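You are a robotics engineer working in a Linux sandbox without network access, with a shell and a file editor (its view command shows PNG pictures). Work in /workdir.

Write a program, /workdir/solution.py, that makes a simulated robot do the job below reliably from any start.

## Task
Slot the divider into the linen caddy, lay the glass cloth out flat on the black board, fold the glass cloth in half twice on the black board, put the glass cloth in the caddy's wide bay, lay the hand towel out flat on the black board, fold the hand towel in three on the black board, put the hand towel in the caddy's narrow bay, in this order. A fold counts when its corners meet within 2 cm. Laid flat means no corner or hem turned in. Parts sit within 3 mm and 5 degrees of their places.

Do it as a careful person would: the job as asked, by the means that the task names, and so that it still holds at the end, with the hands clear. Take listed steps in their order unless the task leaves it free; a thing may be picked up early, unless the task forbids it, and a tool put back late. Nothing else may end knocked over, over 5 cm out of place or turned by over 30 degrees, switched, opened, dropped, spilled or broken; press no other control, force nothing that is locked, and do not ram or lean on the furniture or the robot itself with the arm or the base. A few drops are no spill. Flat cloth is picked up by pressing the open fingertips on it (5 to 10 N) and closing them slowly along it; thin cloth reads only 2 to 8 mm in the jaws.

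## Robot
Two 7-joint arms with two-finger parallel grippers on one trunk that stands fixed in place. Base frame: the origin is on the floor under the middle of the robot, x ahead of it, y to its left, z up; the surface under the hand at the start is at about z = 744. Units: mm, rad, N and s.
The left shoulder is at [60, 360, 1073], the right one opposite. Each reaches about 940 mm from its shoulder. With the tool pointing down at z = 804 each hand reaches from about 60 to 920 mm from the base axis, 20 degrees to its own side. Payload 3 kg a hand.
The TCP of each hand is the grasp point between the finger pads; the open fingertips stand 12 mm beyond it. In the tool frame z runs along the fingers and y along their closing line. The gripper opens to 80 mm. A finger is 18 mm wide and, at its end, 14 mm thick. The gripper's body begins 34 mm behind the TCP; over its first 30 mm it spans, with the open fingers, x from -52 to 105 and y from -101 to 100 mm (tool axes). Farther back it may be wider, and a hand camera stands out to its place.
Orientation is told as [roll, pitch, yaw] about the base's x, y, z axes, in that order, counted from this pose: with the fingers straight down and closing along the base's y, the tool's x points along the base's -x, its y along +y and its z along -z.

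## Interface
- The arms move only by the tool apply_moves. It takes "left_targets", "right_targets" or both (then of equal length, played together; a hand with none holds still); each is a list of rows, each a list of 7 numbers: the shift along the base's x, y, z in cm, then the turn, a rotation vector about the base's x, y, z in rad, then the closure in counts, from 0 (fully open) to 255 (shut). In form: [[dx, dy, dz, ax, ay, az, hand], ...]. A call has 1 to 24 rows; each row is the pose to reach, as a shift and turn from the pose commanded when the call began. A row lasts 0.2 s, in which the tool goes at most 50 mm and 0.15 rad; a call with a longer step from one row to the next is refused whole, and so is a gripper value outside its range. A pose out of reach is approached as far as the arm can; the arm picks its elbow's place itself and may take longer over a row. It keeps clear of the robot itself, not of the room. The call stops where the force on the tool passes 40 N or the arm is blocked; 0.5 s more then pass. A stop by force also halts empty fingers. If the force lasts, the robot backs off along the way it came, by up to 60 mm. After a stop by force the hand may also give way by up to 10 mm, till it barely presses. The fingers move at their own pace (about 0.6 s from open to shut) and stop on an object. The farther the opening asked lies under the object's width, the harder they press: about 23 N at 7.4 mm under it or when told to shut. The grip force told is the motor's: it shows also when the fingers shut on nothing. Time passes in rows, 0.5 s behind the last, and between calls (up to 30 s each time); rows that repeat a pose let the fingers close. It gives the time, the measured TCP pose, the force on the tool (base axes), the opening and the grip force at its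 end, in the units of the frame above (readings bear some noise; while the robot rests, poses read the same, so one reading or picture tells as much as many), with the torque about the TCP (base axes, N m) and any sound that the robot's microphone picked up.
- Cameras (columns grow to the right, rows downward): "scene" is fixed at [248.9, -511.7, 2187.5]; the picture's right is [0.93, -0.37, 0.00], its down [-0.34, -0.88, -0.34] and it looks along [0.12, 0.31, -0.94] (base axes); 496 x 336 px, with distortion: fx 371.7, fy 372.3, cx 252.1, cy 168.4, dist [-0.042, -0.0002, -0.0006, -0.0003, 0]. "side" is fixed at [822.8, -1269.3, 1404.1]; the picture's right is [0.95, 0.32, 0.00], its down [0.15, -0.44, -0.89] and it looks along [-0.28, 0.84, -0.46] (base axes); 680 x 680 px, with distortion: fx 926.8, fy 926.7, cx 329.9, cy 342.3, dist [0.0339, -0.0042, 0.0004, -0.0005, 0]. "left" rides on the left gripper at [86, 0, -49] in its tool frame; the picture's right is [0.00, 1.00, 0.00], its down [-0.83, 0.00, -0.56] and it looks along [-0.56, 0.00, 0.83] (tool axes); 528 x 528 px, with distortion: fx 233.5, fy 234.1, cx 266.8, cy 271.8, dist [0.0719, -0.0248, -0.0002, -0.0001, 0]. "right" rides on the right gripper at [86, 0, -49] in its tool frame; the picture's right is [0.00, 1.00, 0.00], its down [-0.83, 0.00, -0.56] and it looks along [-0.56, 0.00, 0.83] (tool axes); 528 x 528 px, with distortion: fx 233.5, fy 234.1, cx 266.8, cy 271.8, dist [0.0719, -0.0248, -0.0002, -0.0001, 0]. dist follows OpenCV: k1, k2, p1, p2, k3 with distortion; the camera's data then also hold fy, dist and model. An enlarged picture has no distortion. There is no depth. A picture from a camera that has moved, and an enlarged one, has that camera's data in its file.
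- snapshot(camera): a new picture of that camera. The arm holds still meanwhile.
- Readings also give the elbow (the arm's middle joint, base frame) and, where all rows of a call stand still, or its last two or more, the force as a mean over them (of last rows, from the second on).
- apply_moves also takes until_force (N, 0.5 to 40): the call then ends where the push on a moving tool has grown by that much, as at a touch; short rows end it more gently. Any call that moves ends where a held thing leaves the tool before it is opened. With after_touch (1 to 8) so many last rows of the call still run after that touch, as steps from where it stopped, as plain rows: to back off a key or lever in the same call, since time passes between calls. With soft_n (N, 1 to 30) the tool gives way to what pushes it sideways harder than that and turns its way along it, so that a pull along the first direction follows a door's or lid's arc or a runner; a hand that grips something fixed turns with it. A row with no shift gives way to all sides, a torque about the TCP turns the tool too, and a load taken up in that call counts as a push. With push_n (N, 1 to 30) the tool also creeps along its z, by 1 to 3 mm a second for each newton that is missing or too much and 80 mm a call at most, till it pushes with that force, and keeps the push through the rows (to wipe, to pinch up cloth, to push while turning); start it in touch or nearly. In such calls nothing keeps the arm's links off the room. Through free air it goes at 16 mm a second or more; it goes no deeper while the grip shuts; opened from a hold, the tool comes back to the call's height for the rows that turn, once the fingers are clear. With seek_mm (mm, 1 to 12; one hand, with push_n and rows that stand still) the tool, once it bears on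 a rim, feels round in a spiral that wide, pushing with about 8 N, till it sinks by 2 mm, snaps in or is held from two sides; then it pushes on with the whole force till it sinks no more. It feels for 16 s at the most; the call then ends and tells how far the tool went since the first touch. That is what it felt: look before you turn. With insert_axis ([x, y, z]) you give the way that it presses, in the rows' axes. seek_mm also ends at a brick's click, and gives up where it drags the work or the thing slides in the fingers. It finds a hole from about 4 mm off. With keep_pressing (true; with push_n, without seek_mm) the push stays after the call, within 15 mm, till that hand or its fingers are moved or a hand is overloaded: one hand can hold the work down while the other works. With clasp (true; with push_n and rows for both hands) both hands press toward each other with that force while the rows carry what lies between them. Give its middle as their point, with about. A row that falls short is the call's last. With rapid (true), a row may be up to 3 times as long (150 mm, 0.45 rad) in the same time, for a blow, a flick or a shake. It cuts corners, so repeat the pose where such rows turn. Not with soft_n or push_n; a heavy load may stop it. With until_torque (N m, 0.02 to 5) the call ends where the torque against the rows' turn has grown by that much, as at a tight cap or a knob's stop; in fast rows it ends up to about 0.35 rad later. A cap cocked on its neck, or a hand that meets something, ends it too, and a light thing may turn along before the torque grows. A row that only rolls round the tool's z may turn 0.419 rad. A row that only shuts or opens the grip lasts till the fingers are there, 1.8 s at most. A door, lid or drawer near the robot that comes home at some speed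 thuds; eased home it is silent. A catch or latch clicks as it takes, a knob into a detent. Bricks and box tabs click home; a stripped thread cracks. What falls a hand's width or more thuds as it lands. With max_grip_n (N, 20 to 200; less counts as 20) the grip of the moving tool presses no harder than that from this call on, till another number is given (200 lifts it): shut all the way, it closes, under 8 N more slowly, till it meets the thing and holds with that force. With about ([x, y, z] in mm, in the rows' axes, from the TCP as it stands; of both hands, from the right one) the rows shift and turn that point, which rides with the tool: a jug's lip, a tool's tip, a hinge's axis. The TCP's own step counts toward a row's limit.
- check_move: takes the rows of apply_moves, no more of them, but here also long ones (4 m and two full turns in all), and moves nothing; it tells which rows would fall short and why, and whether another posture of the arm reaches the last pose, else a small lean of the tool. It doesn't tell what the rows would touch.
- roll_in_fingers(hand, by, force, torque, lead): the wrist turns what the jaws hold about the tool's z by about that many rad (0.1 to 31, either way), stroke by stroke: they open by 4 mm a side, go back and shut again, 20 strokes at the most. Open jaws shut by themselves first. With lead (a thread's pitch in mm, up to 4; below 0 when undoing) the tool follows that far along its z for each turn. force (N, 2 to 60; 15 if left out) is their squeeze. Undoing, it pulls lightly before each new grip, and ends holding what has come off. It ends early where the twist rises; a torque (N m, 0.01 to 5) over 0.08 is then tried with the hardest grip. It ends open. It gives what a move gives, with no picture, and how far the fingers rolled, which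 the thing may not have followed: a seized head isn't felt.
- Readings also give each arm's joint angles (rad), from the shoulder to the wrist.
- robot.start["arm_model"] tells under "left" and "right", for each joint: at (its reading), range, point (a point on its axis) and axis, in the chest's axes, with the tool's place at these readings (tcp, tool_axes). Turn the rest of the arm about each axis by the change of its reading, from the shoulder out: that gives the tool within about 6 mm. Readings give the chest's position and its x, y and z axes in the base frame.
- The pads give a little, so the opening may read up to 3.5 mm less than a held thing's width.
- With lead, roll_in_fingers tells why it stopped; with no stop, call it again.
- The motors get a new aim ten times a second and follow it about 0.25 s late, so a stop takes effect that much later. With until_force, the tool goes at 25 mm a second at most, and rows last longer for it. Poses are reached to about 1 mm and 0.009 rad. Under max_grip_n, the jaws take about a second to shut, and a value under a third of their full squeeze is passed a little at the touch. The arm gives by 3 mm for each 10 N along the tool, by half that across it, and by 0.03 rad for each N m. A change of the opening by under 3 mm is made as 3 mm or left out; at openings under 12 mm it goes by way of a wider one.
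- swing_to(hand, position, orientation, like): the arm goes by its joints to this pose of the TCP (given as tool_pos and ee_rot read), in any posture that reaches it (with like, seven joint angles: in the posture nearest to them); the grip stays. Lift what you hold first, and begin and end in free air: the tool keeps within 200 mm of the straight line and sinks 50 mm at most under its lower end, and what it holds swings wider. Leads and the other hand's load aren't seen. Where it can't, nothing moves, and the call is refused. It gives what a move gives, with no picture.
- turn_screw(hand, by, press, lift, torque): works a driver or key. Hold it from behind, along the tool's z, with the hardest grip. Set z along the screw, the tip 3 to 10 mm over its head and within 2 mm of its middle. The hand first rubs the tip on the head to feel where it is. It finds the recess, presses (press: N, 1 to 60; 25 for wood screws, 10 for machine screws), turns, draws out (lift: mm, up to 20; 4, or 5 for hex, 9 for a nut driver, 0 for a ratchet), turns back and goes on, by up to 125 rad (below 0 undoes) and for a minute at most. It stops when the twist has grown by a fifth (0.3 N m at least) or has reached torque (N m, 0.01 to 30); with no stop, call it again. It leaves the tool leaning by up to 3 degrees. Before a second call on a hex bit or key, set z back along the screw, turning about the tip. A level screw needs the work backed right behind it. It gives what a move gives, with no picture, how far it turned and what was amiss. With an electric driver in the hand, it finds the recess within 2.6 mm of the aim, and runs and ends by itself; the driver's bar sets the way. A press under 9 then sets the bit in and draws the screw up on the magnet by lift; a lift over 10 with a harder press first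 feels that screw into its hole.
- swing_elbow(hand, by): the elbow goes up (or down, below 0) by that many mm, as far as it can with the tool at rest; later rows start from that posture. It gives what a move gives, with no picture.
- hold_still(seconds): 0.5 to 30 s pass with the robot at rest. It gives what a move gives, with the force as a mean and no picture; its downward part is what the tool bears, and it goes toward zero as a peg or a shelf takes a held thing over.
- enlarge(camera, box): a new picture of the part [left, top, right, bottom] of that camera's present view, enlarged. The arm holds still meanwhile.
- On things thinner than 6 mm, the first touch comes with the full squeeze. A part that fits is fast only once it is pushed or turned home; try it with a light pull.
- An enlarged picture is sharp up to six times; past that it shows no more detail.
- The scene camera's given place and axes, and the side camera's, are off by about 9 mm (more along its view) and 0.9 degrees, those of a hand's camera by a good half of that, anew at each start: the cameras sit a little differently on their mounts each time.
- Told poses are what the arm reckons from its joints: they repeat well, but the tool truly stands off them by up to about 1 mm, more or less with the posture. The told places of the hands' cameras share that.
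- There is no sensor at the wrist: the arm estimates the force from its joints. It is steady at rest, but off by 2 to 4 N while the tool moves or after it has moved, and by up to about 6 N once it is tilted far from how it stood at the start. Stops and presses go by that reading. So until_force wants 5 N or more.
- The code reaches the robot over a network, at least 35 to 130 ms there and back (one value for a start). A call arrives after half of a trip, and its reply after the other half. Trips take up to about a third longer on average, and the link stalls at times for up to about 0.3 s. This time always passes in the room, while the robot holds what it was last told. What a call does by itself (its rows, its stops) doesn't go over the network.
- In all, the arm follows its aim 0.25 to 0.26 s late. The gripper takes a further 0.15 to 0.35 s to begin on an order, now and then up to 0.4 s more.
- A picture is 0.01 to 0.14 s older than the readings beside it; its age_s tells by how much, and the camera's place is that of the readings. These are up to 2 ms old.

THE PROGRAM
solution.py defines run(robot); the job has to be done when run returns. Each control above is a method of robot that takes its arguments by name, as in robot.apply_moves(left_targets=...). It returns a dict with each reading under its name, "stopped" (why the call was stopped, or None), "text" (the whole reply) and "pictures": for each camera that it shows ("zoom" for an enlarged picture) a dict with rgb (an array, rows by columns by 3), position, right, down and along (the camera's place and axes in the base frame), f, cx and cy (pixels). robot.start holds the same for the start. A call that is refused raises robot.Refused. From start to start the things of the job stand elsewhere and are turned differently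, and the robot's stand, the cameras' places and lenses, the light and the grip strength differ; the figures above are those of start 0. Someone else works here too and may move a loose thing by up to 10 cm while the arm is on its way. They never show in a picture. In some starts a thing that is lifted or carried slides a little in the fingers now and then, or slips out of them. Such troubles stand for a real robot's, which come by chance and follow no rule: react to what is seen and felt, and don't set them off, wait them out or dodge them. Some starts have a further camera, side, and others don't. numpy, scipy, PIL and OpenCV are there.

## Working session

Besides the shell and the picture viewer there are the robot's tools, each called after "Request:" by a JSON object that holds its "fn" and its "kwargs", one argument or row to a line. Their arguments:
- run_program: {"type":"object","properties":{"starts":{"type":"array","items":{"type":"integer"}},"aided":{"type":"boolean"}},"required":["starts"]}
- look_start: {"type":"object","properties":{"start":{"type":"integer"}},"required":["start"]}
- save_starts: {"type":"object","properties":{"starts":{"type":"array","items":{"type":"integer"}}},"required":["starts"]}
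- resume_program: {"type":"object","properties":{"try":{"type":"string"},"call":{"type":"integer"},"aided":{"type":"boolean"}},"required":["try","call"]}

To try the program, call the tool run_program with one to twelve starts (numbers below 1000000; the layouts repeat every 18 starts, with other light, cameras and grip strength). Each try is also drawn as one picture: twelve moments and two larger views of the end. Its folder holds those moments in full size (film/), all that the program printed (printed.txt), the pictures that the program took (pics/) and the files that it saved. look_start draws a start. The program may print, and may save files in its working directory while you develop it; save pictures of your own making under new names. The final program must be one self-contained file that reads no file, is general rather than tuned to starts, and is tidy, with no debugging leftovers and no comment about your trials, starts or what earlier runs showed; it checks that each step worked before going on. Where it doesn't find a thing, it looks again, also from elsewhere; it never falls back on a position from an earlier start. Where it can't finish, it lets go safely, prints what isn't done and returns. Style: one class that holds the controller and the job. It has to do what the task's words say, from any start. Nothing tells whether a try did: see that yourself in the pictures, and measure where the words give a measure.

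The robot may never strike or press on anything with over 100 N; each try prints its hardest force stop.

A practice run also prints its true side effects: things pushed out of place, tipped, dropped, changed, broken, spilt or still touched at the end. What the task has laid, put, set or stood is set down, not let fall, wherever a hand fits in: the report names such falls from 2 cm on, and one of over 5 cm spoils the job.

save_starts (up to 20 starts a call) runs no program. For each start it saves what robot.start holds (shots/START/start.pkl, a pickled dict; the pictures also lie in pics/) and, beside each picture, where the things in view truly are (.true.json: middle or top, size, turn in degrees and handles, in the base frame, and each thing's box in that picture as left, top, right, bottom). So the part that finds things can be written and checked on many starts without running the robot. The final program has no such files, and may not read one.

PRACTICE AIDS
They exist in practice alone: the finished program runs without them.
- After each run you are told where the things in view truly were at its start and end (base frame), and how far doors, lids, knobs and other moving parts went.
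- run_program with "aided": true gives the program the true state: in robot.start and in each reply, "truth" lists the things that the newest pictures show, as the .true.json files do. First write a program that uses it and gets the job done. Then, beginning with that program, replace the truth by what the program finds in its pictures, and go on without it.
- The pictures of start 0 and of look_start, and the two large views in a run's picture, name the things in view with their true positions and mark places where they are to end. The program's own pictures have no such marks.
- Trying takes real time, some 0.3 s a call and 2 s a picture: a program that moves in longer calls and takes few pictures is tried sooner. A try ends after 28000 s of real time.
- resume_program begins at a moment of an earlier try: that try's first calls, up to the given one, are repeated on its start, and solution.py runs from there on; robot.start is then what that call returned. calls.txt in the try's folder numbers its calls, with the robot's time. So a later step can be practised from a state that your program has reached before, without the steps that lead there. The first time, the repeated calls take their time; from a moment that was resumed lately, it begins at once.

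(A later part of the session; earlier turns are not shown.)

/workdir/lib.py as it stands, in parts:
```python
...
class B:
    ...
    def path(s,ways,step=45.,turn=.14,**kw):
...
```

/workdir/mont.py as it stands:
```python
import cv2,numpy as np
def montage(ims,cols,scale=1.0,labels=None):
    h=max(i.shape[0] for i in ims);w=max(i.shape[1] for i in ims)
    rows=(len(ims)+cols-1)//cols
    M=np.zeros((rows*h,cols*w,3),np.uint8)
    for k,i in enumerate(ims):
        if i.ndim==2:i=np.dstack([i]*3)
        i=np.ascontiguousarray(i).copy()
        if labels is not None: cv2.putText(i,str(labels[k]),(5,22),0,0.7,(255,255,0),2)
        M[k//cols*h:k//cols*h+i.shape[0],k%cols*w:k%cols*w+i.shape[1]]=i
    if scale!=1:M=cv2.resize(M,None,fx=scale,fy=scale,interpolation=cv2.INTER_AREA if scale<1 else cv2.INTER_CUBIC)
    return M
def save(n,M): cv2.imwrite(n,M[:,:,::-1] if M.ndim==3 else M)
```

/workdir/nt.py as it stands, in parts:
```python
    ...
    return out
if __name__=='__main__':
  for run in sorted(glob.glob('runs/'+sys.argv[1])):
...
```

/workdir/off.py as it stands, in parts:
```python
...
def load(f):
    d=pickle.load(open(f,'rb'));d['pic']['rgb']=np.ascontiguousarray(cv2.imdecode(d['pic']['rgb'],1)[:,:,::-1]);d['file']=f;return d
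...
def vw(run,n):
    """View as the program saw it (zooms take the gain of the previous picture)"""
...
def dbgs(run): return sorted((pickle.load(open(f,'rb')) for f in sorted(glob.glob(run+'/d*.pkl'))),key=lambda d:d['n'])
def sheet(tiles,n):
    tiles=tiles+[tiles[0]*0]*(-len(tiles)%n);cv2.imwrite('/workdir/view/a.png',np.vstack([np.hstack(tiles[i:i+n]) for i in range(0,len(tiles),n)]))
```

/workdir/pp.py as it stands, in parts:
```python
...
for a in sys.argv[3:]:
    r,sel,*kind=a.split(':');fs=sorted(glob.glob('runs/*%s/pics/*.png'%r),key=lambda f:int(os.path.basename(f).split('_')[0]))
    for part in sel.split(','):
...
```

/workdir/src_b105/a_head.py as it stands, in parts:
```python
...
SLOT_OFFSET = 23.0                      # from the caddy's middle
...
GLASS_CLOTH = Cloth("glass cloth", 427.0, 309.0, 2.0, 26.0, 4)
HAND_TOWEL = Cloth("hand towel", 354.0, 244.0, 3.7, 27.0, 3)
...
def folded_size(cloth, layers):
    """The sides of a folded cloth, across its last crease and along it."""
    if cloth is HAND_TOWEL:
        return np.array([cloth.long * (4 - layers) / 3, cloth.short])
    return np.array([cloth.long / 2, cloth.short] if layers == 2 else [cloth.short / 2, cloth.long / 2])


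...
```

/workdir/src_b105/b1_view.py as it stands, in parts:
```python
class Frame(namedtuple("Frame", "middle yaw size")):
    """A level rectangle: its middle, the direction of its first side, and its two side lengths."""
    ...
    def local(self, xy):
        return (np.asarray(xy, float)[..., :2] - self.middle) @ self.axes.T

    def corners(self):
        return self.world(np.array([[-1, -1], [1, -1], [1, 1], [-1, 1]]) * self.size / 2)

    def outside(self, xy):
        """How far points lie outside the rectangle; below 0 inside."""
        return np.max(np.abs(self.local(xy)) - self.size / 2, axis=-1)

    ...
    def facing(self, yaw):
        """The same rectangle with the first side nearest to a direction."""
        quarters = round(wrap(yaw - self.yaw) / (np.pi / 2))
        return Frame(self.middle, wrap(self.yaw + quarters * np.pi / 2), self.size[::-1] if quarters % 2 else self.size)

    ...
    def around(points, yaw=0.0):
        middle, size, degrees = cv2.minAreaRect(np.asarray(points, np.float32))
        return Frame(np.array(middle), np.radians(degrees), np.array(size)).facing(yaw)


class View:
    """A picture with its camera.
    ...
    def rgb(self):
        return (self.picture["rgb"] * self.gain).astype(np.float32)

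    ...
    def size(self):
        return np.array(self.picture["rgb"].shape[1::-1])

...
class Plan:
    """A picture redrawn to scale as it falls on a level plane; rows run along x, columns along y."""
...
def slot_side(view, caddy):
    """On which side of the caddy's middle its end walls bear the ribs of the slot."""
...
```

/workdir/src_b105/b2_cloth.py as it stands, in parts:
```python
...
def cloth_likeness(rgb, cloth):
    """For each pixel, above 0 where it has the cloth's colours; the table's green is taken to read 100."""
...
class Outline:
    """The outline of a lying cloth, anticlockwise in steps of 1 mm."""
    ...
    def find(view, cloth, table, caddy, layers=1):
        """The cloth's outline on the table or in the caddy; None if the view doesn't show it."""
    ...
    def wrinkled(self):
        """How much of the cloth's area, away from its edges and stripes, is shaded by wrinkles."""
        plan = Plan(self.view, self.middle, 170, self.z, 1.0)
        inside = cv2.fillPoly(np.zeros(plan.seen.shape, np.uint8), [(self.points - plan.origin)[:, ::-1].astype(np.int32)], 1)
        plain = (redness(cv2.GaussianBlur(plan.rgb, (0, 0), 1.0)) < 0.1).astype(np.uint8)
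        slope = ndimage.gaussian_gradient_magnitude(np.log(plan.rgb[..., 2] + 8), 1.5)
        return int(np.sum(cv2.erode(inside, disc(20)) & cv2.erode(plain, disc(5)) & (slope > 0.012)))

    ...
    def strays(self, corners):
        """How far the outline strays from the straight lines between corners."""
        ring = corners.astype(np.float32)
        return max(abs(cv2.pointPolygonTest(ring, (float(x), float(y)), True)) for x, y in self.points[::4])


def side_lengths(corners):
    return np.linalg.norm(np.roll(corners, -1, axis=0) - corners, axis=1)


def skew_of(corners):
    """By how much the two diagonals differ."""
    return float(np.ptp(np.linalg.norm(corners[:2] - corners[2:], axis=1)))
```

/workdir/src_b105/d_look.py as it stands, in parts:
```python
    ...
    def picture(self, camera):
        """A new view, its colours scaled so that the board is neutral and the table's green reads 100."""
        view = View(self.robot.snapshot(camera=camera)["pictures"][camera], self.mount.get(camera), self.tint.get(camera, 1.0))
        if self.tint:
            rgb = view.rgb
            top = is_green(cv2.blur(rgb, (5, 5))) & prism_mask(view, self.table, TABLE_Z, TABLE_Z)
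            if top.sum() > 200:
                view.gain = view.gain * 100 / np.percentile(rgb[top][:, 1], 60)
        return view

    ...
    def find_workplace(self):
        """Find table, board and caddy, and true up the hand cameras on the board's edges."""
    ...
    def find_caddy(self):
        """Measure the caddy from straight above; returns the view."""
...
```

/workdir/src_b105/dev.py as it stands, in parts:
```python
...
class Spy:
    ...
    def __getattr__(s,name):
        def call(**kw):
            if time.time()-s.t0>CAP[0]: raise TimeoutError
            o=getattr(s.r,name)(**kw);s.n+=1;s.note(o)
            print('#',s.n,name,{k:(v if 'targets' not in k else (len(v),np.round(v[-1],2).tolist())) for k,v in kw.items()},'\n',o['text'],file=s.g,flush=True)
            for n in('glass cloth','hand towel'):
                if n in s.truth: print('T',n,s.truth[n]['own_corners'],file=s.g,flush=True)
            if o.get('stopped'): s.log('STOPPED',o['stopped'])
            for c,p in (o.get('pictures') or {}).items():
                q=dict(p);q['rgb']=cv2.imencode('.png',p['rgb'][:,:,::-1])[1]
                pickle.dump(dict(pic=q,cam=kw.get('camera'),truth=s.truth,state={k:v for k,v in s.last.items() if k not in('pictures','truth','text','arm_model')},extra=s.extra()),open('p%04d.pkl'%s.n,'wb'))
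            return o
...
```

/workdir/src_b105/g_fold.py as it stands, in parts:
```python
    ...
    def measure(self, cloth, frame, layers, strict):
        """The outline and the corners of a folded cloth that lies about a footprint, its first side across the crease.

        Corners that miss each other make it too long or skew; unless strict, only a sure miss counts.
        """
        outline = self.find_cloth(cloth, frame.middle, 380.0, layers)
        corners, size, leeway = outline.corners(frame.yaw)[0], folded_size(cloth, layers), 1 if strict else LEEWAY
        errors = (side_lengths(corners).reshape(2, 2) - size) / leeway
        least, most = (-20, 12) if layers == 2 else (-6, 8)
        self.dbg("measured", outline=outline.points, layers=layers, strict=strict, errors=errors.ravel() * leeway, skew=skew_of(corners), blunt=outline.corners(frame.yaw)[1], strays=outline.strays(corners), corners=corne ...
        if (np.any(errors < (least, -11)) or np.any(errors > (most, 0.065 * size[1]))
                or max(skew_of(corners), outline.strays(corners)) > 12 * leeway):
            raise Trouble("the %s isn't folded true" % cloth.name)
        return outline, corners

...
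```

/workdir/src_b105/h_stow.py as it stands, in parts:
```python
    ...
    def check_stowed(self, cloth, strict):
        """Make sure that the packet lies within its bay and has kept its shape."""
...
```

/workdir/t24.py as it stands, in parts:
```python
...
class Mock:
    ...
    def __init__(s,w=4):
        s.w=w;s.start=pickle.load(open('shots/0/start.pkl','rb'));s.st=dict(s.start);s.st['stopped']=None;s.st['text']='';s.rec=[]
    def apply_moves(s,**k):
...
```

View /workdir/view/a.png

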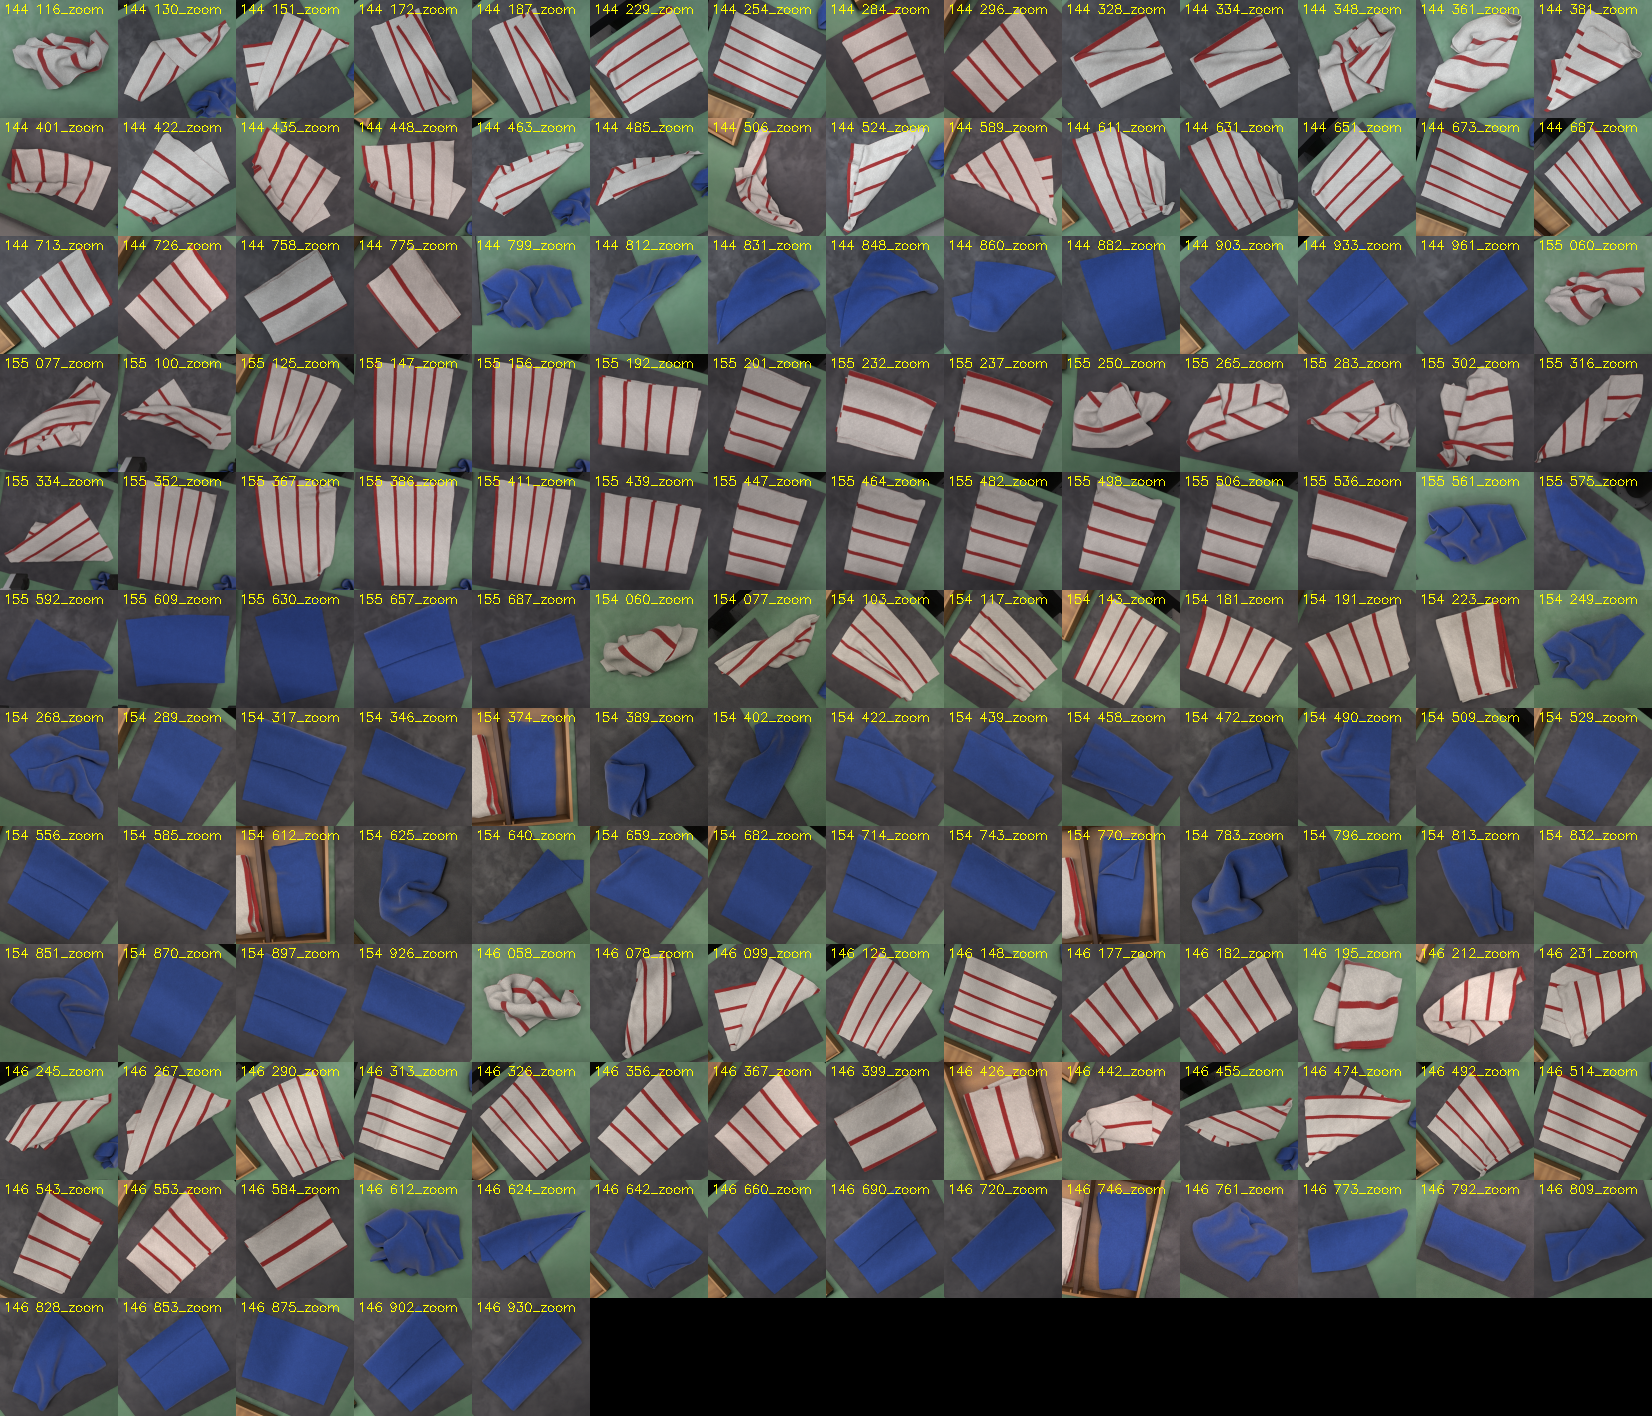

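```bash
cd /workdir && cat > ua.py <<'EOF'
from off import *
import json
def pics(run): return sorted((int(os.path.basename(f).split('_')[0]),os.path.basename(f)[:-4].split('_')[1],f) for f in glob.glob(run+'/pics/*.png'))
def pic(f):
    d=json.load(open(f[:-3]+'json'));d['rgb']=np.ascontiguousarray(cv2.imread(f)[:,:,::-1]);return d
class Rb:
    def __init__(s,run):
        s.P=pics(run);s.start=dict(pickle.load(open('shots/0/start.pkl','rb')));s.start['pictures']={c:pic(f) for n,c,f in s.P if n==0};s.P=[p for p in s.P if p[0]];s.i=0
    def snapshot(s,camera):
        n,c,f=s.P[s.i];s.i+=1;assert c==camera,(c,camera,f);return {'pictures':{c:pic(f)}}
class J(LinenJob):
    def log(s,*a):pass
    def dbg(s,t,**k): s.last=k
    def travel(s,g):pass
    def at(s,n): s.robot.i=[p[0] for p in s.robot.P].index(n)
    def view(s,n):
        s.at(n);i=s.robot.i;n,c,f=s.robot.P[i]
        if c!='zoom': return s.picture(c)
        c=s.robot.P[i-1][1];return View(pic(f),s.mount[c],s.view(s.robot.P[i-1][0]).gain)
def ujob(run):
    j=J(Rb(run));c='/tmp/ctx_'+os.path.basename(run)+'.pkl'
    if os.path.exists(c):
        for k,v in pickle.load(open(c,'rb')).items(): setattr(j,k,Frame(*v) if isinstance(v,tuple) else v)
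    else:
        j.find_workplace();j.slot=SLOT_OFFSET*slot_side(j.find_caddy(),j.caddy)
        pickle.dump({k:tuple(v) if isinstance(v,tuple) else v for k,v in vars(j).items() if k in('mount','board','caddy','table','slot','tint')},open(c,'wb'))
    return j
if __name__=='__main__':
  for run in sorted(glob.glob('runs/%s_*'%sys.argv[1]))[int(sys.argv[2])::2]:
    j=ujob(run);P=j.robot.P;pend=None
    for i,(n,c,f) in enumerate(P):
        if c=='zoom':
            v=j.view(n);pend=None;h,w=v.rgb.shape[:2];m=v.rgb[h//3:2*h//3,w//3:2*w//3];cl=HAND_TOWEL if (cloth_likeness(m,HAND_TOWEL)>0).mean()>.3 else GLASS_CLOTH
            o=Outline.find(v,cl,j.table,j.caddy,2)
            if o is None or o.area<.85*Frame.around(o.points).size.prod() or j.caddy.outside(o.middle)<0: continue
            sh=o.area/cl.long/cl.short
            if sh>.74: continue
            L=2 if sh>.42 else cl.layers;o=Outline.find(v,cl,j.table,j.caddy,L);fr=Frame.around(o.points);fr=fr.facing(fr.yaw+np.pi/2*np.argmin(fr.size));j.find_cloth=lambda *a:o
            try: j.measure(cl,fr,L,True);r='ok'
            except Trouble: r='REJ'
            k=j.last
            if cl is GLASS_CLOTH or L==3: print(run[-3:],n,cl.name[0],L,r,k['errors'].round(),'skew %.0f strays %.0f'%(k['skew'],k['strays']),k['blunt'].round(),o.wrinkled(),flush=True)
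            if L>2: pend=cl,n
        elif pend and c=='right' and P[i-1][1]=='right' and n-P[i-1][0]<=3 and n>pend[1]+16 and (i+1==len(P) or P[i+1][1]=='scene'):
            j.at(P[i-1][0]);j.last={}
            try: j.check_stowed(pend[0],True);r='ok'
            except (Trouble,AssertionError,IndexError) as t: r='REJ'
            print(run[-3:],n,'   BAY',pend[0].name[0],r,{a:round(float(b),3) for a,b in j.last.items()},flush=True);pend=None
EOF
(timeout 200 python3 ua.py 105 0 > /tmp/o0 2>&1 &) ; timeout 200 python3 ua.py 105 1 > /tmp/o1 2>&1; sleep 8; cat /tmp/o0 /tmp/o1
```

```text
144 187 g 2 REJ [ 43. 153. -14. 121.] skew 59 strays 26 [ 1. 19.  1.  3.] 278
144 284 g 2 ok [0. 7. 3. 9.] skew 1 strays 6 [ 1. 10.  1.  1.] 100
144 296 g 2 ok [1. 9. 3. 7.] skew 0 strays 6 [ 1. 10.  1.  1.] 160
144 328 g 4 REJ [-2.  0. 14. -2.] skew 5 strays 5 [1. 1. 4. 2.] 2196
144 334 g 4 REJ [-2. -0. 13. -2.] skew 5 strays 5 [1. 1. 4. 2.] 2443
144 401 g 4 REJ [-17. 118.  11. 104.] skew 26 strays 26 [ 1. 15.  3.  1.] 3255
144 713 g 2 ok [ 1.  5.  1. 10.] skew 2 strays 5 [1. 6. 7. 1.] 205
144 726 g 2 ok [ 2.  6. -0.  7.] skew 1 strays 5 [1. 6. 7. 1.] 136
144 758 g 4 REJ [ -2.   5.   2. -17.] skew 12 strays 12 [1. 2. 2. 0.] 183
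144 775 g 4 ok [-2.  5.  2. -0.] skew 2 strays 7 [1. 3. 3. 4.] 134
144 794    BAY g REJ {'over': -1.268, 'wrinkled': 40.0, 'area': 0.917, 'length': 1.001}
144 961 h 3 ok [-2.  9.  2. 12.] skew 2 strays 3 [3. 2. 1. 2.] 291
144 982    BAY h ok {'over': -0.068, 'wrinkled': 61.0, 'area': 1.047, 'length': 1.042}
146 177 g 2 REJ [ 7.  2.  3. 14.] skew 8 strays 13 [ 1.  1. 10.  3.] 427
146 182 g 2 REJ [ 7.  2.  3. 13.] skew 8 strays 13 [0. 1. 9. 2.] 195
146 356 g 2 ok [ 4.  3.  7. 12.] skew 6 strays 7 [1. 3. 2. 1.] 205
146 367 g 2 ok [2. 6. 7. 8.] skew 5 strays 6 [0. 3. 2. 1.] 454
146 399 g 4 ok [ 2.  7.  3. -3.] skew 1 strays 3 [3. 2. 3. 0.] 314
146 421    BAY g REJ {'over': 6.103, 'wrinkled': 281.0, 'area': 1.027, 'length': 1.085}
146 543 g 2 ok [ 5.  5.  4. 17.] skew 4 strays 6 [1. 7. 3. 3.] 317
146 553 g 2 ok [ 5.  7.  4. 16.] skew 4 strays 6 [1. 8. 2. 3.] 375
146 584 g 4 ok [1. 8. 3. 1.] skew 2 strays 4 [3. 2. 1. 1.] 218
146 607    BAY g ok {'over': -0.323, 'wrinkled': 148.0, 'area': 1.031, 'length': 1.068}
146 720 h 3 ok [ 1. 10.  3.  6.] skew 3 strays 2 [4. 4. 3. 3.] 198
146 741    BAY h REJ {'over': 5.135, 'wrinkled': 1899.0, 'area': 1.001, 'length': 1.171}
146 792 h 3 REJ [-11.   8.   2.   6.] skew 6 strays 12 [3. 3. 7. 4.] 190
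146 930 h 3 ok [ 0. 14.  1. 10.] skew 3 strays 5 [3. 3. 4. 6.] 259
146 950    BAY h ok {'over': 0.071, 'wrinkled': 728.0, 'area': 1.048, 'length': 1.049}
148 265 g 2 ok [ 6. 10.  3. 15.] skew 2 strays 5 [1. 6. 3. 3.] 276
148 277 g 2 ok [ 5. 11.  3. 10.] skew 1 strays 6 [1. 6. 4. 2.] 318
148 309 g 4 ok [-2.  6.  6.  0.] skew 4 strays 3 [0. 2. 1. 3.] 213
148 329    BAY g ok {'over': -4.154, 'wrinkled': 197.0, 'area': 0.976, 'length': 1.068}
148 483 h 3 ok [2. 8. 1. 8.] skew 1 strays 5 [7. 3. 2. 2.] 239
148 503    BAY h ok {'over': -5.449, 'wrinkled': 315.0, 'area': 0.995, 'length': 1.048}
150 359 g 2 ok [ 0. 15.  6. 10.] skew 5 strays 6 [7. 3. 1. 7.] 223
150 370 g 2 ok [ 4.  9. -5. 13.] skew 7 strays 5 [1. 7. 5. 3.] 221
150 404 g 4 ok [-1.  7.  4. -2.] skew 3 strays 3 [3. 3. 2. 3.] 214
150 424    BAY g ok {'over': -11.915, 'wrinkled': 220.0, 'area': 1.012, 'length': 1.049}
150 520 h 3 REJ [ 9.  9.  2. 11.] skew 3 strays 4 [4. 3. 2. 2.] 162
150 525 h 3 REJ [12.  8.  3. 10.] skew 2 strays 4 [4. 3. 2. 1.] 153
150 615 h 3 ok [ 4. 12. -0. 11.] skew 6 strays 4 [5. 3. 2. 5.] 92
150 634    BAY h REJ {'over': 5.712, 'wrinkled': 312.0, 'area': 1.039, 'length': 1.083}
150 673 h 3 REJ [ 9. -3. 17.  9.] skew 7 strays 5 [0. 3. 2. 6.] 178
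150 688 h 3 REJ [ 18.  -5.  16. -31.] skew 13 strays 30 [5. 3. 3. 3.] 1210
150 784 h 3 ok [ 0.  6.  1. 11.] skew 0 strays 3 [3. 1. 4. 4.] 257
150 805    BAY h REJ {'over': 2.208, 'wrinkled': 279.0, 'area': 0.997, 'length': 1.104}
150 993 h 3 ok [2. 9. 5. 7.] skew 6 strays 9 [8. 3. 3. 5.] 167
150 1012    BAY h ok {'over': 3.203, 'wrinkled': 222.0, 'area': 1.011, 'length': 1.044}
152 101 g 2 REJ [-26.  77.  -0.  91.] skew 10 strays 26 [1. 1. 1. 1.] 6742
152 116 g 2 REJ [-27. 111.   3.  91.] skew 42 strays 40 [1. 0. 2. 0.] 6544
152 225 g 2 ok [-12.  17.   5.   0.] skew 7 strays 6 [1. 1. 1. 4.] 98
152 236 g 2 ok [-10.  11.   5.   4.] skew 5 strays 6 [4. 1. 0. 4.] 208
152 271 g 4 ok [3. 1. 1. 7.] skew 1 strays 7 [7. 2. 4. 4.] 59
152 292    BAY g REJ {'over': 1.022, 'wrinkled': 2372.0, 'area': 1.062, 'length': 1.032}
152 562 g 2 ok [ 5. 16.  4.  5.] skew 1 strays 5 [6. 1. 1. 4.] 114
152 572 g 2 ok [ 4. 10.  4.  7.] skew 1 strays 5 [6. 1. 1. 4.] 128
152 602 g 4 REJ [65. 23. 68. 19.] skew 0 strays 8 [2. 1. 5. 1.] 3461
152 846 g 2 ok [ 1. 12.  6.  6.] skew 0 strays 6 [3. 1. 1. 6.] 76
152 856 g 2 ok [-0.  5.  4.  8.] skew 1 strays 4 [3. 1. 1. 5.] 107
152 889 g 4 REJ [20. -7. -2. -3.] skew 1 strays 8 [2. 0. 2. 1.] 683
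152 896 g 4 REJ [20. -5. -1. -5.] skew 3 strays 9 [1. 0. 1. 1.] 712
152 1231 g 2 REJ [13. 13. -3.  1.] skew 8 strays 21 [0. 2. 2. 9.] 65
152 1241 g 2 REJ [11.  8. -5. -1.] skew 7 strays 22 [0. 1. 2. 8.] 162
152 1260 g 2 REJ [ 16.   3.  -2. -15.] skew 7 strays 25 [0. 1. 3. 2.] 306
152 1291 g 4 ok [ 6. -0. -2.  3.] skew 10 strays 12 [5. 4. 6. 1.] 373
152 1309 g 4 ok [ 0. -1. -2.  8.] skew 10 strays 7 [7. 4. 5. 0.] 669
152 1330    BAY g ok {'over': -2.315, 'wrinkled': 1468.0, 'area': 0.95, 'length': 1.021}
154 181 g 2 ok [ 4. -8. -0. 16.] skew 6 strays 10 [0. 1. 3. 0.] 148
154 191 g 2 ok [ 5. -3. -0. 13.] skew 6 strays 10 [0. 0. 2. 0.] 215
145 239 g 2 ok [ 5. 12.  3.  8.] skew 0 strays 4 [3. 3. 1. 3.] 126
145 277 g 2 ok [ 2.  7.  5. 15.] skew 3 strays 4 [4. 2. 0. 6.] 104
145 387 g 2 REJ [-60. 107. -43. 113.] skew 44 strays 18 [ 5. 10.  2.  5.] 2717
145 475 g 2 ok [ 3. 15. -4.  8.] skew 8 strays 6 [7. 4. 0. 5.] 202
145 483 g 2 ok [ 1. 13. -7. 12.] skew 9 strays 9 [8. 5. 0. 4.] 242
145 512 g 4 ok [ 1. -0. -1. 12.] skew 3 strays 7 [3. 6. 2. 2.] 85
145 532    BAY g ok {'over': -1.771, 'wrinkled': 89.0, 'area': 1.046, 'length': 1.053}
145 644 h 3 ok [ 3.  9. -4. 14.] skew 12 strays 6 [1. 4. 3. 5.] 166
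145 664    BAY h ok {'over': 1.686, 'wrinkled': 370.0, 'area': 0.95, 'length': 1.004}
147 249 g 2 ok [ 2. 12.  2. 10.] skew 1 strays 7 [8. 2. 0. 2.] 228
147 261 g 2 ok [-1.  8.  2. 11.] skew 1 strays 7 [8. 1. 1. 1.] 250
147 292 g 4 REJ [ 8. -3.  1. 10.] skew 1 strays 7 [3. 7. 1. 3.] 421
147 297 g 4 REJ [ 9. -1.  2.  9.] skew 0 strays 11 [2. 7. 2. 3.] 381
149 251 g 2 ok [ 6.  7.  4. 14.] skew 0 strays 4 [1. 5. 4. 3.] 90
149 260 g 2 ok [6. 9. 3. 8.] skew 2 strays 4 [1. 5. 4. 3.] 146
149 292 g 4 ok [-0.  7.  3. -2.] skew 0 strays 3 [1. 2. 3. 3.] 225
149 312    BAY g ok {'over': -7.553, 'wrinkled': 27.0, 'area': 0.973, 'length': 1.034}
149 470 h 3 ok [ 1.  9.  2. 12.] skew 3 strays 6 [3. 3. 7. 3.] 19
149 490    BAY h REJ {'over': 3.928, 'wrinkled': 1095.0, 'area': 0.93, 'length': 1.001}
149 627 h 3 ok [ 1. 11.  4. 12.] skew 5 strays 7 [8. 3. 1. 7.] 108
149 646    BAY h ok {'over': 1.848, 'wrinkled': 734.0, 'area': 1.015, 'length': 1.072}
151 209 g 2 ok [ 1. 14.  6.  5.] skew 0 strays 9 [ 1.  1.  1. 10.] 409
151 221 g 2 ok [1. 5. 2. 5.] skew 1 strays 7 [1. 1. 0. 9.] 363
151 252 g 4 ok [ 4. -1.  4.  7.] skew 2 strays 4 [4. 3. 2. 2.] 167
151 273    BAY g ok {'over': -12.056, 'wrinkled': 639.0, 'area': 0.998, 'length': 1.043}
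151 397 h 3 REJ [-3.  1. -0. 19.] skew 0 strays 4 [5. 3. 3. 6.] 603
151 402 h 3 REJ [-3.  0.  0. 16.] skew 1 strays 4 [4. 3. 3. 5.] 561
151 414 h 3 REJ [-4.  4.  7. -3.] skew 6 strays 15 [2. 2. 7. 9.] 607
151 559 h 3 ok [ 1. 11.  2.  9.] skew 5 strays 6 [2. 3. 4. 8.] 254
151 579    BAY h ok {'over': -2.229, 'wrinkled': 251.0, 'area': 1.021, 'length': 1.059}
153 413 g 2 ok [ 5. 12.  5.  1.] skew 6 strays 7 [3. 1. 1. 2.] 145
153 424 g 2 REJ [  6. -28.   5.   3.] skew 12 strays 108 [3. 0. 1. 1.] 218
153 429 g 2 REJ [  5. -27.   5.   6.] skew 9 strays 10 [3. 0. 1. 3.] 1176
155 192 g 2 ok [ 5. 15.  4. 12.] skew 4 strays 6 [7. 3. 0. 5.] 187
155 201 g 2 ok [ 1.  8.  3. 14.] skew 5 strays 5 [7. 1. 0. 5.] 84
155 232 g 4 REJ [17. -5. -4.  7.] skew 8 strays 8 [5. 0. 1. 1.] 272
155 237 g 4 REJ [15. -6. -6.  5.] skew 7 strays 10 [4. 1. 1. 1.] 185
155 439 g 2 ok [ 4. 14.  0.  3.] skew 3 strays 3 [2. 2. 3. 2.] 28
155 447 g 2 ok [ 1.  8. -1.  6.] skew 3 strays 5 [1. 2. 2. 2.] 53
155 464 g 2 REJ [  2.   6. -12.   5.] skew 10 strays 14 [1. 2. 2. 1.] 96
155 482 g 2 ok [3. 2. 4. 5.] skew 2 strays 10 [ 1.  2.  3. 10.] 120
155 498 g 2 ok [ 3.  3. -0.  3.] skew 2 strays 7 [2. 2. 3. 6.] 396
155 506 g 2 ok [2. 9. 1. 4.] skew 2 strays 5 [1. 2. 2. 1.] 140
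155 536 g 4 ok [6. 2. 0. 7.] skew 1 strays 3 [2. 5. 1. 1.] 101
155 556    BAY g ok {'over': -8.608, 'wrinkled': 1403.0, 'area': 1.006, 'length': 1.045}
155 687 h 3 ok [ 3. 12.  2.  7.] skew 1 strays 4 [3. 3. 3. 5.] 53
155 706    BAY h ok {'over': -4.456, 'wrinkled': 168.0, 'area': 1.011, 'length': 1.005}
```

```bash
cd /workdir && tail -12 /tmp/o0; cat > /tmp/bv.py <<'EOF'
import sys;sys.path.insert(0,'/workdir')
from ua import *
TR={144:(775,794,[[537,-416],[573,-425],[569,-417],[563,-431]]),145:(512,532,[[718,-473],[700,-464],[705,-473],[714,-466]]),146:(584,607,[[566,-415],[570,-424],[569,-421],[560,-409]]),148:(309,329,[[559,-668],[559,-664],[555,-667],[562,-681]]),149:(292,312,[[618,-474],[617,-473],[624,-476],[611,-492]]),152:(1309,1330,[[335,-871],[336,-895],[358,-892],[365,-898]]),154:(223,None,[[552,-520],[536,-525],[552,-515],[552,-502]]),155:(536,556,[[647,-745],[645,-712],[629,-708],[592,-789]])}
T=[]
for s,(a,b,C) in TR.items():
    j=ujob('runs/105_start%d'%s)
    if b is None: b=[p[0] for p in j.robot.P if p[0]<247 and p[1]=='right'][-1]
    for n in(a,b):
        v=j.view(n);o=Outline.find(v,GLASS_CLOTH,j.table,j.caddy,4);p=Plan(v,o.middle,140,755,.75);im=np.clip(p.rgb[...,::-1]*1.3,0,255).astype(np.uint8).copy()
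        if n==b:
            for c in C: cv2.circle(im,tuple(((np.array(c)-p.origin)/.75)[::-1].astype(int).tolist()),3,(255,0,0),-1)
        cv2.putText(im,'%d %d'%(s,n),(3,13),0,.45,(0,255,255),1);T.append(im)
sheet(T,4)
EOF
rm -f view/a.png; python3 /tmp/bv.py
```

```text
154 181 g 2 ok [ 4. -8. -0. 16.] skew 6 strays 10 [0. 1. 3. 0.] 148
154 191 g 2 ok [ 5. -3. -0. 13.] skew 6 strays 10 [0. 0. 2. 0.] 215
154 223 g 4 ok [2. 5. 4. 4.] skew 1 strays 4 [2. 3. 5. 2.] 150
154 244    BAY g ok {'over': 0.317, 'wrinkled': 90.0, 'area': 1.019, 'length': 1.064}
154 346 h 3 ok [ 2. 11.  2.  6.] skew 2 strays 4 [2. 3. 3. 3.] 93
154 369    BAY h REJ {'over': 10.572, 'wrinkled': 37.0, 'area': 0.993, 'length': 1.077}
154 585 h 3 ok [ 3. 11.  6.  7.] skew 2 strays 9 [7. 3. 2. 2.] 121
154 607    BAY h REJ {'over': 4.796, 'wrinkled': 99.0, 'area': 1.025, 'length': 1.099}
154 743 h 3 ok [ 2. 10. -1.  7.] skew 3 strays 4 [6. 3. 1. 2.] 89
154 765    BAY h REJ {'over': 5.7, 'wrinkled': 2554.0, 'area': 1.004, 'length': 1.081}
154 926 h 3 ok [-0. 10.  2. 10.] skew 2 strays 4 [3. 2. 4. 6.] 123
154 948    BAY h ok {'over': 3.641, 'wrinkled': 170.0, 'area': 1.021, 'length': 1.045}
```

View /workdir/view/a.png

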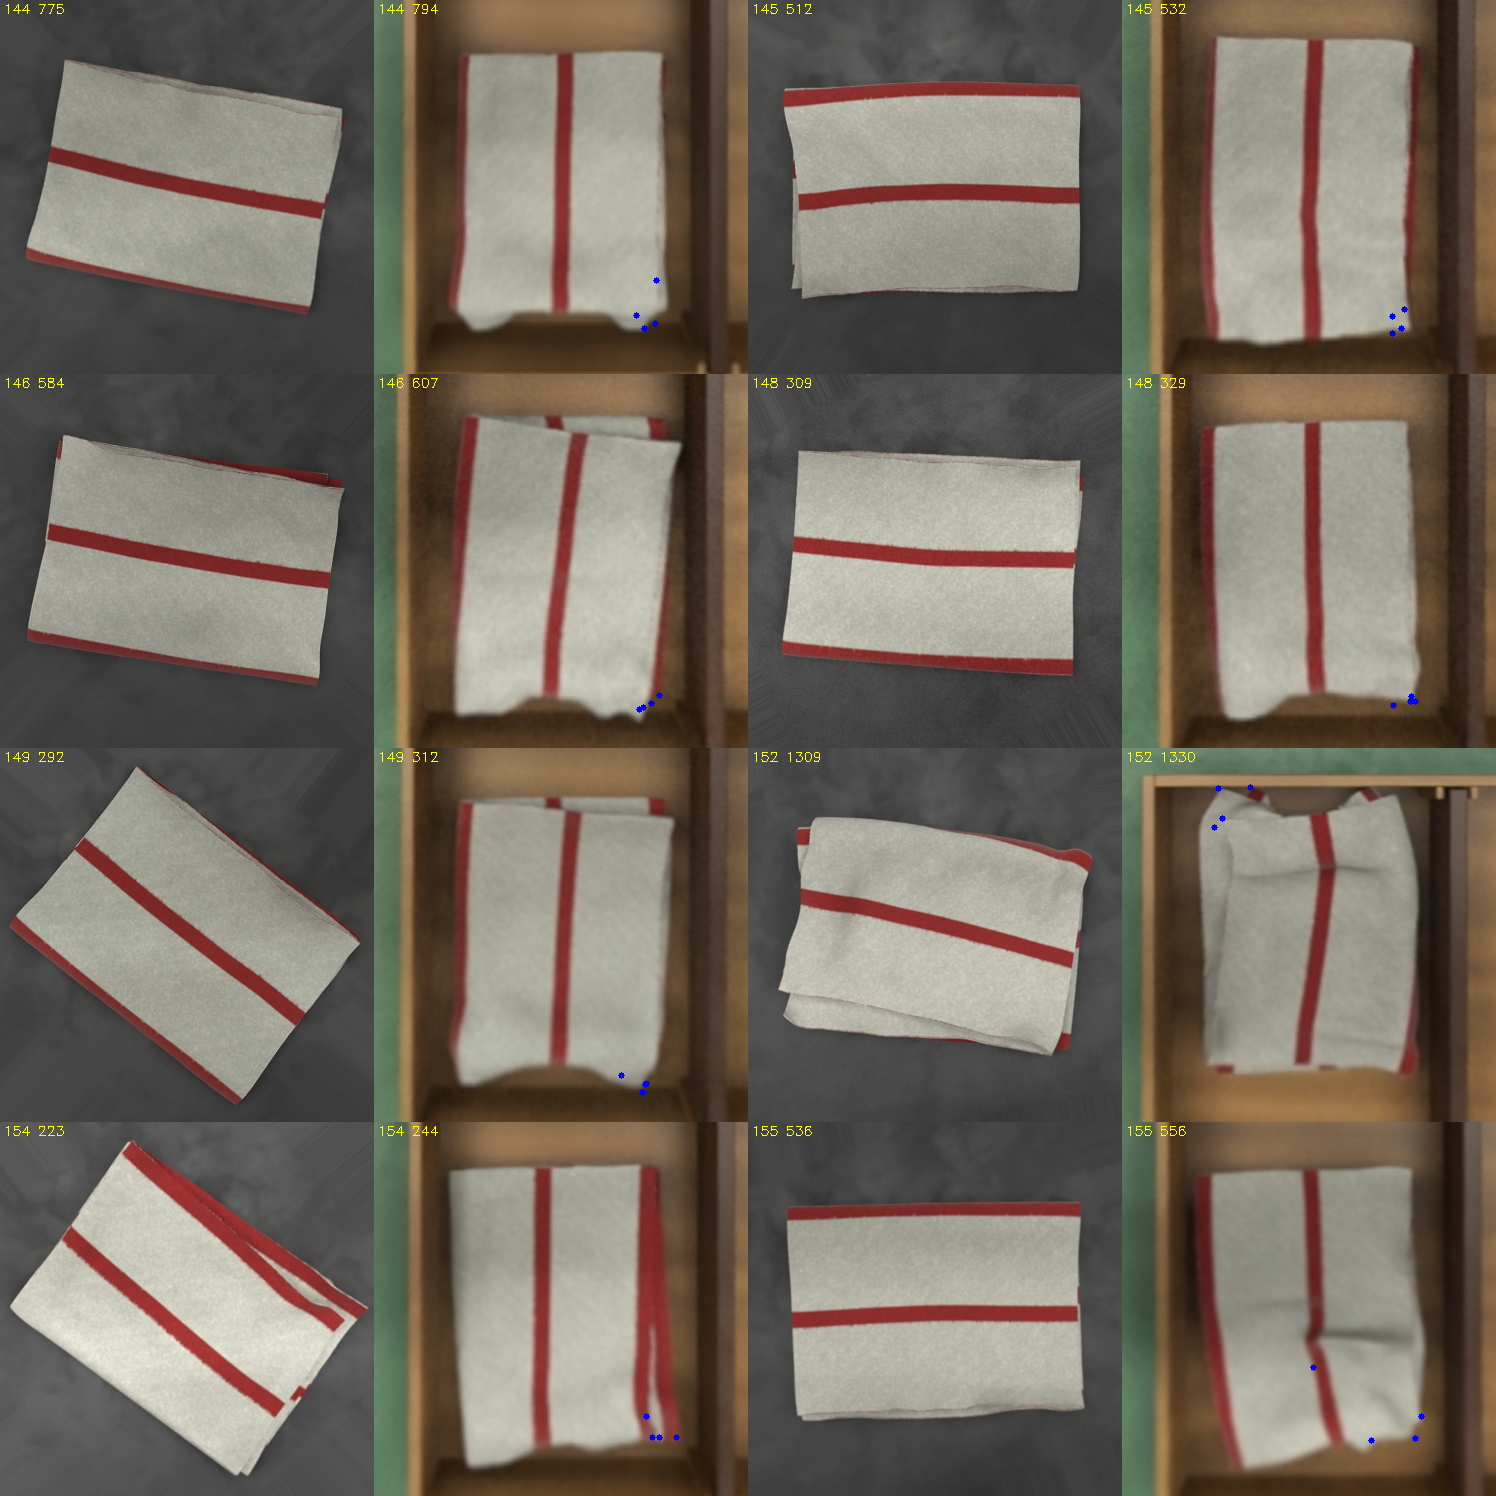

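```bash
cd /workdir && cat > f15.py <<'EOF'
from off import *
R=[]
for run in sorted(glob.glob('runs/9[5-9]_*')+glob.glob('runs/09[5-9]_*')+glob.glob('runs/10[0-4]_*')):
    prev=None
    for d in dbgs(run):
        if d['tag']=='measured': prev=d
        if d['tag']!='stowed' or not d.get('truth'): continue
        try: v,p=vw(run,d['n'])
        except Exception: continue
        e=p['extra'];cl=GLASS_CLOTH if 'glass' in d['truth']['name'] else HAND_TOWEL;cad=Frame(*e['caddy'])
        o=Outline.find(v,cl,Frame(*e['table']),cad,cl.layers)
        if o is None: continue
        size=folded_size(cl,cl.layers);K=o.corners(cad.yaw)[0];C=np.array(d['truth']['own_corners'])[:,:2]
        sp=lambda C:np.linalg.norm(C[:,None]-C,axis=2).max()
        if cl is GLASS_CLOTH: err=sp(C);b=sp(np.array(prev['truth']['own_corners'])[:,:2]) if prev else -1
        else: err=np.linalg.norm(C[:,None]-K,axis=2).min(axis=1).max();L=cad.local(C);b=max(np.ptp(L[np.sign(L[:,0]-L[:,0].mean())==s,0]) for s in(1,-1))
        R.append((cl.name[0],round(err),round(b),run[5:],d['n'],o.wrinkled(),round(o.area/size.prod(),3),round(side_lengths(K).max()/size[1],3),(side_lengths(K)-np.tile(size[::-1],2)).round().astype(int).tolist(),round(skew_of(K)),round(o.strays(K))))
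for r in sorted(R): print(*r)
EOF
timeout 200 python3 f15.py
```

```text
g 9 8 101_start102 281 63 0.987 1.052 [-4, -4, 11, 1] 6 14
g 9 14 103_start117 533 750 0.987 1.048 [7, 2, 10, -16] 7 19
g 14 10 102_start124 374 2144 0.918 1.026 [-18, -26, 5, -5] 9 23
g 14 17 102_start116 252 532 0.986 1.04 [9, -1, 4, 3] 5 16
g 15 7 103_start140 462 172 0.952 1.014 [3, 3, 0, -18] 15 19
g 15 43 101_start104 404 1092 0.981 1.055 [12, 5, 5, -26] 6 21
g 16 9 101_start94 349 1574 0.904 1.043 [-4, -2, 9, -6] 12 35
g 16 11 102_start108 518 437 1.033 1.067 [3, -3, 14, 2] 14 12
g 17 11 102_start122 218 403 0.998 1.015 [-4, -16, 3, 1] 8 13
g 17 15 102_start118 341 22 0.986 1.071 [4, -23, 15, 1] 2 27
g 17 22 102_start112 268 459 1.005 1.059 [13, 10, -5, 0] 8 13
g 18 21 103_start136 269 237 1.079 1.071 [4, 5, 15, 3] 2 7
g 20 13 103_start126 241 136 1.007 1.022 [1, 1, 5, 1] 3 15
g 21 17 099_start86 235 819 1.03 1.04 [1, 0, 9, 1] 11 8
g 21 17 101_start106 276 690 0.987 1.018 [4, 13, -25, -11] 6 25
g 21 24 102_start121 255 512 0.946 1.065 [-7, -1, 14, -14] 6 24
g 22 28 099_start78 268 902 1.003 1.055 [2, 5, 12, -7] 2 15
g 23 17 102_start123 328 763 1.014 1.084 [18, 5, -6, 5] 5 17
g 26 5 102_start114 642 1166 0.951 1.078 [17, 3, -23, -18] 6 22
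g 27 9 104_start142 370 23 1.027 1.063 [13, -3, 4, 1] 8 10
g 27 19 102_start109 275 13 1.0 1.036 [5, 2, 8, -9] 20 15
g 27 23 096_start69 36 1490 0.973 1.047 [-39, -10, 10, -2] 0 21
g 28 15 103_start119 282 540 0.986 1.04 [0, 0, 8, 1] 7 16
g 28 24 101_start97 206 424 1.03 1.038 [8, 2, -4, 6] 10 9
g 28 25 101_start101 469 142 0.989 1.026 [-1, 2, 5, -1] 14 10
g 29 22 101_start99 318 306 1.007 1.086 [-14, 3, 18, -7] 7 23
g 29 22 103_start125 597 1210 0.957 1.015 [-1, 1, 3, 0] 4 24
g 32 22 104_start129 351 226 0.871 0.954 [-36, -2, -10, 7] 2 6
g 34 15 103_start120 450 364 0.999 1.027 [6, -21, -17, 4] 12 22
g 37 27 103_start141 321 355 1.002 1.05 [-21, 0, 11, 13] 8 19
g 38 9 104_start109 312 0 1.022 1.05 [11, 4, 2, -1] 9 10
g 38 28 099_start89 224 1331 0.967 1.044 [9, -1, 1, -6] 1 25
g 38 39 100_start69 98 903 1.041 1.125 [15, 9, 27, -3] 3 16
g 46 9 099_start72 226 1093 1.037 1.077 [-7, -1, 16, 0] 13 16
g 110 27 101_start92 332 3021 0.988 1.07 [-9, -12, 15, 1] 0 22
g 114 44 099_start73 255 1560 1.132 1.107 [23, -8, 4, -19] 27 41
g 134 23 103_start115 721 4503 0.96 1.062 [-2, 7, 13, -27] 0 22
g 148 77 099_start80 311 4075 1.205 1.18 [-1, 0, 39, -12] 29 45
g 181 7 102_start114 433 2595 1.033 1.106 [23, -10, 9, -27] 41 38
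g 184 30 102_start113 413 2511 0.994 0.973 [-29, -35, -6, 30] 5 22
h 13 4 102_start124 495 42 0.988 1.024 [6, -2, -4, 2] 7 6
h 14 8 102_start121 439 91 1.023 1.038 [7, 5, 9, 1] 4 7
h 15 3 102_start116 412 29 1.008 1.04 [10, 2, 5, 1] 4 4
h 15 22 103_start119 429 529 0.949 1.012 [-4, -1, 3, 0] 5 16
h 18 6 102_start109 410 140 1.03 1.021 [3, 0, 5, 6] 2 11
h 19 12 102_start123 802 422 0.976 1.016 [-7, 5, 4, 3] 7 13
h 20 8 101_start102 462 381 1.024 1.059 [14, 0, 10, 5] 13 13
h 21 11 101_start106 466 96 0.972 1.026 [6, -2, 4, -5] 10 7
h 22 13 102_start112 418 875 0.98 1.038 [9, 3, -2, -4] 14 15
h 22 17 101_start97 367 209 1.03 1.041 [10, 6, 7, -5] 1 7
h 22 19 103_start120 612 784 1.008 1.059 [15, 3, 9, -3] 8 11
h 23 17 103_start126 437 684 1.001 1.069 [17, -6, 16, 0] 5 12
h 27 1 103_start140 717 0 1.009 1.006 [2, 15, 0, -3] 3 7
h 29 12 102_start118 804 171 1.017 1.094 [23, -11, 13, 2] 19 15
h 33 7 099_start73 367 436 0.952 1.014 [3, 3, -14, -20] 8 7
h 38 30 103_start140 595 13 1.035 1.102 [-15, 4, 25, 6] 14 14
h 39 25 099_start78 409 523 0.963 0.99 [-3, -7, -11, -1] 3 13
h 42 21 102_start108 666 1524 0.996 1.144 [11, -18, 35, 3] 14 23
h 42 24 103_start117 680 2135 1.004 1.133 [11, -20, 33, 14] 13 22
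h 47 51 103_start141 487 890 0.984 1.085 [21, -3, 8, -20] 15 15
h 48 21 101_start92 482 440 1.028 1.085 [21, -13, 16, -1] 16 8
h 49 40 102_start122 698 60 1.059 1.123 [-6, -12, 30, 12] 13 13
h 51 12 099_start89 375 582 0.917 1.052 [13, -5, 0, -4] 8 18
h 52 17 099_start86 547 164 0.937 0.999 [-4, 3, 0, -9] 3 9
h 59 18 099_start72 335 282 1.029 1.003 [1, 8, -10, -6] 13 17
```

```bash
cd /workdir && cat > f16.py <<'EOF'
from off import *
R=[]
for run in sorted(glob.glob('runs/10[1-4]_*')):
    for d in dbgs(run):
        if d['tag']=='measured' and d['layers']==4 and 'errors' in d and d.get('truth'):
            C=np.array(d['truth']['own_corners'])[:,:2]
            R.append((round(np.linalg.norm(C[:,None]-C,axis=2).max()),run[5:],d['n'],np.round(d['errors']).astype(int).tolist(),round(d['skew']),round(d['strays']),np.round(d['blunt']).astype(int).tolist()))
for r in sorted(R,key=lambda r:r[0]): print(*r)
EOF
timeout 200 python3 f16.py
```

```text
Traceback (most recent call last):
  File "/workdir/f16.py", line 7, in <module>
    R.append((round(np.linalg.norm(C[:,None]-C,axis=2).max()),run[5:],d['n'],np.round(d['errors']).astype(int).tolist(),round(d['skew']),round(d['strays']),np.round(d['blunt']).astype(int).tolist()))
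                                                                                                                              ~^^^^^^^^
KeyError: 'skew'
```

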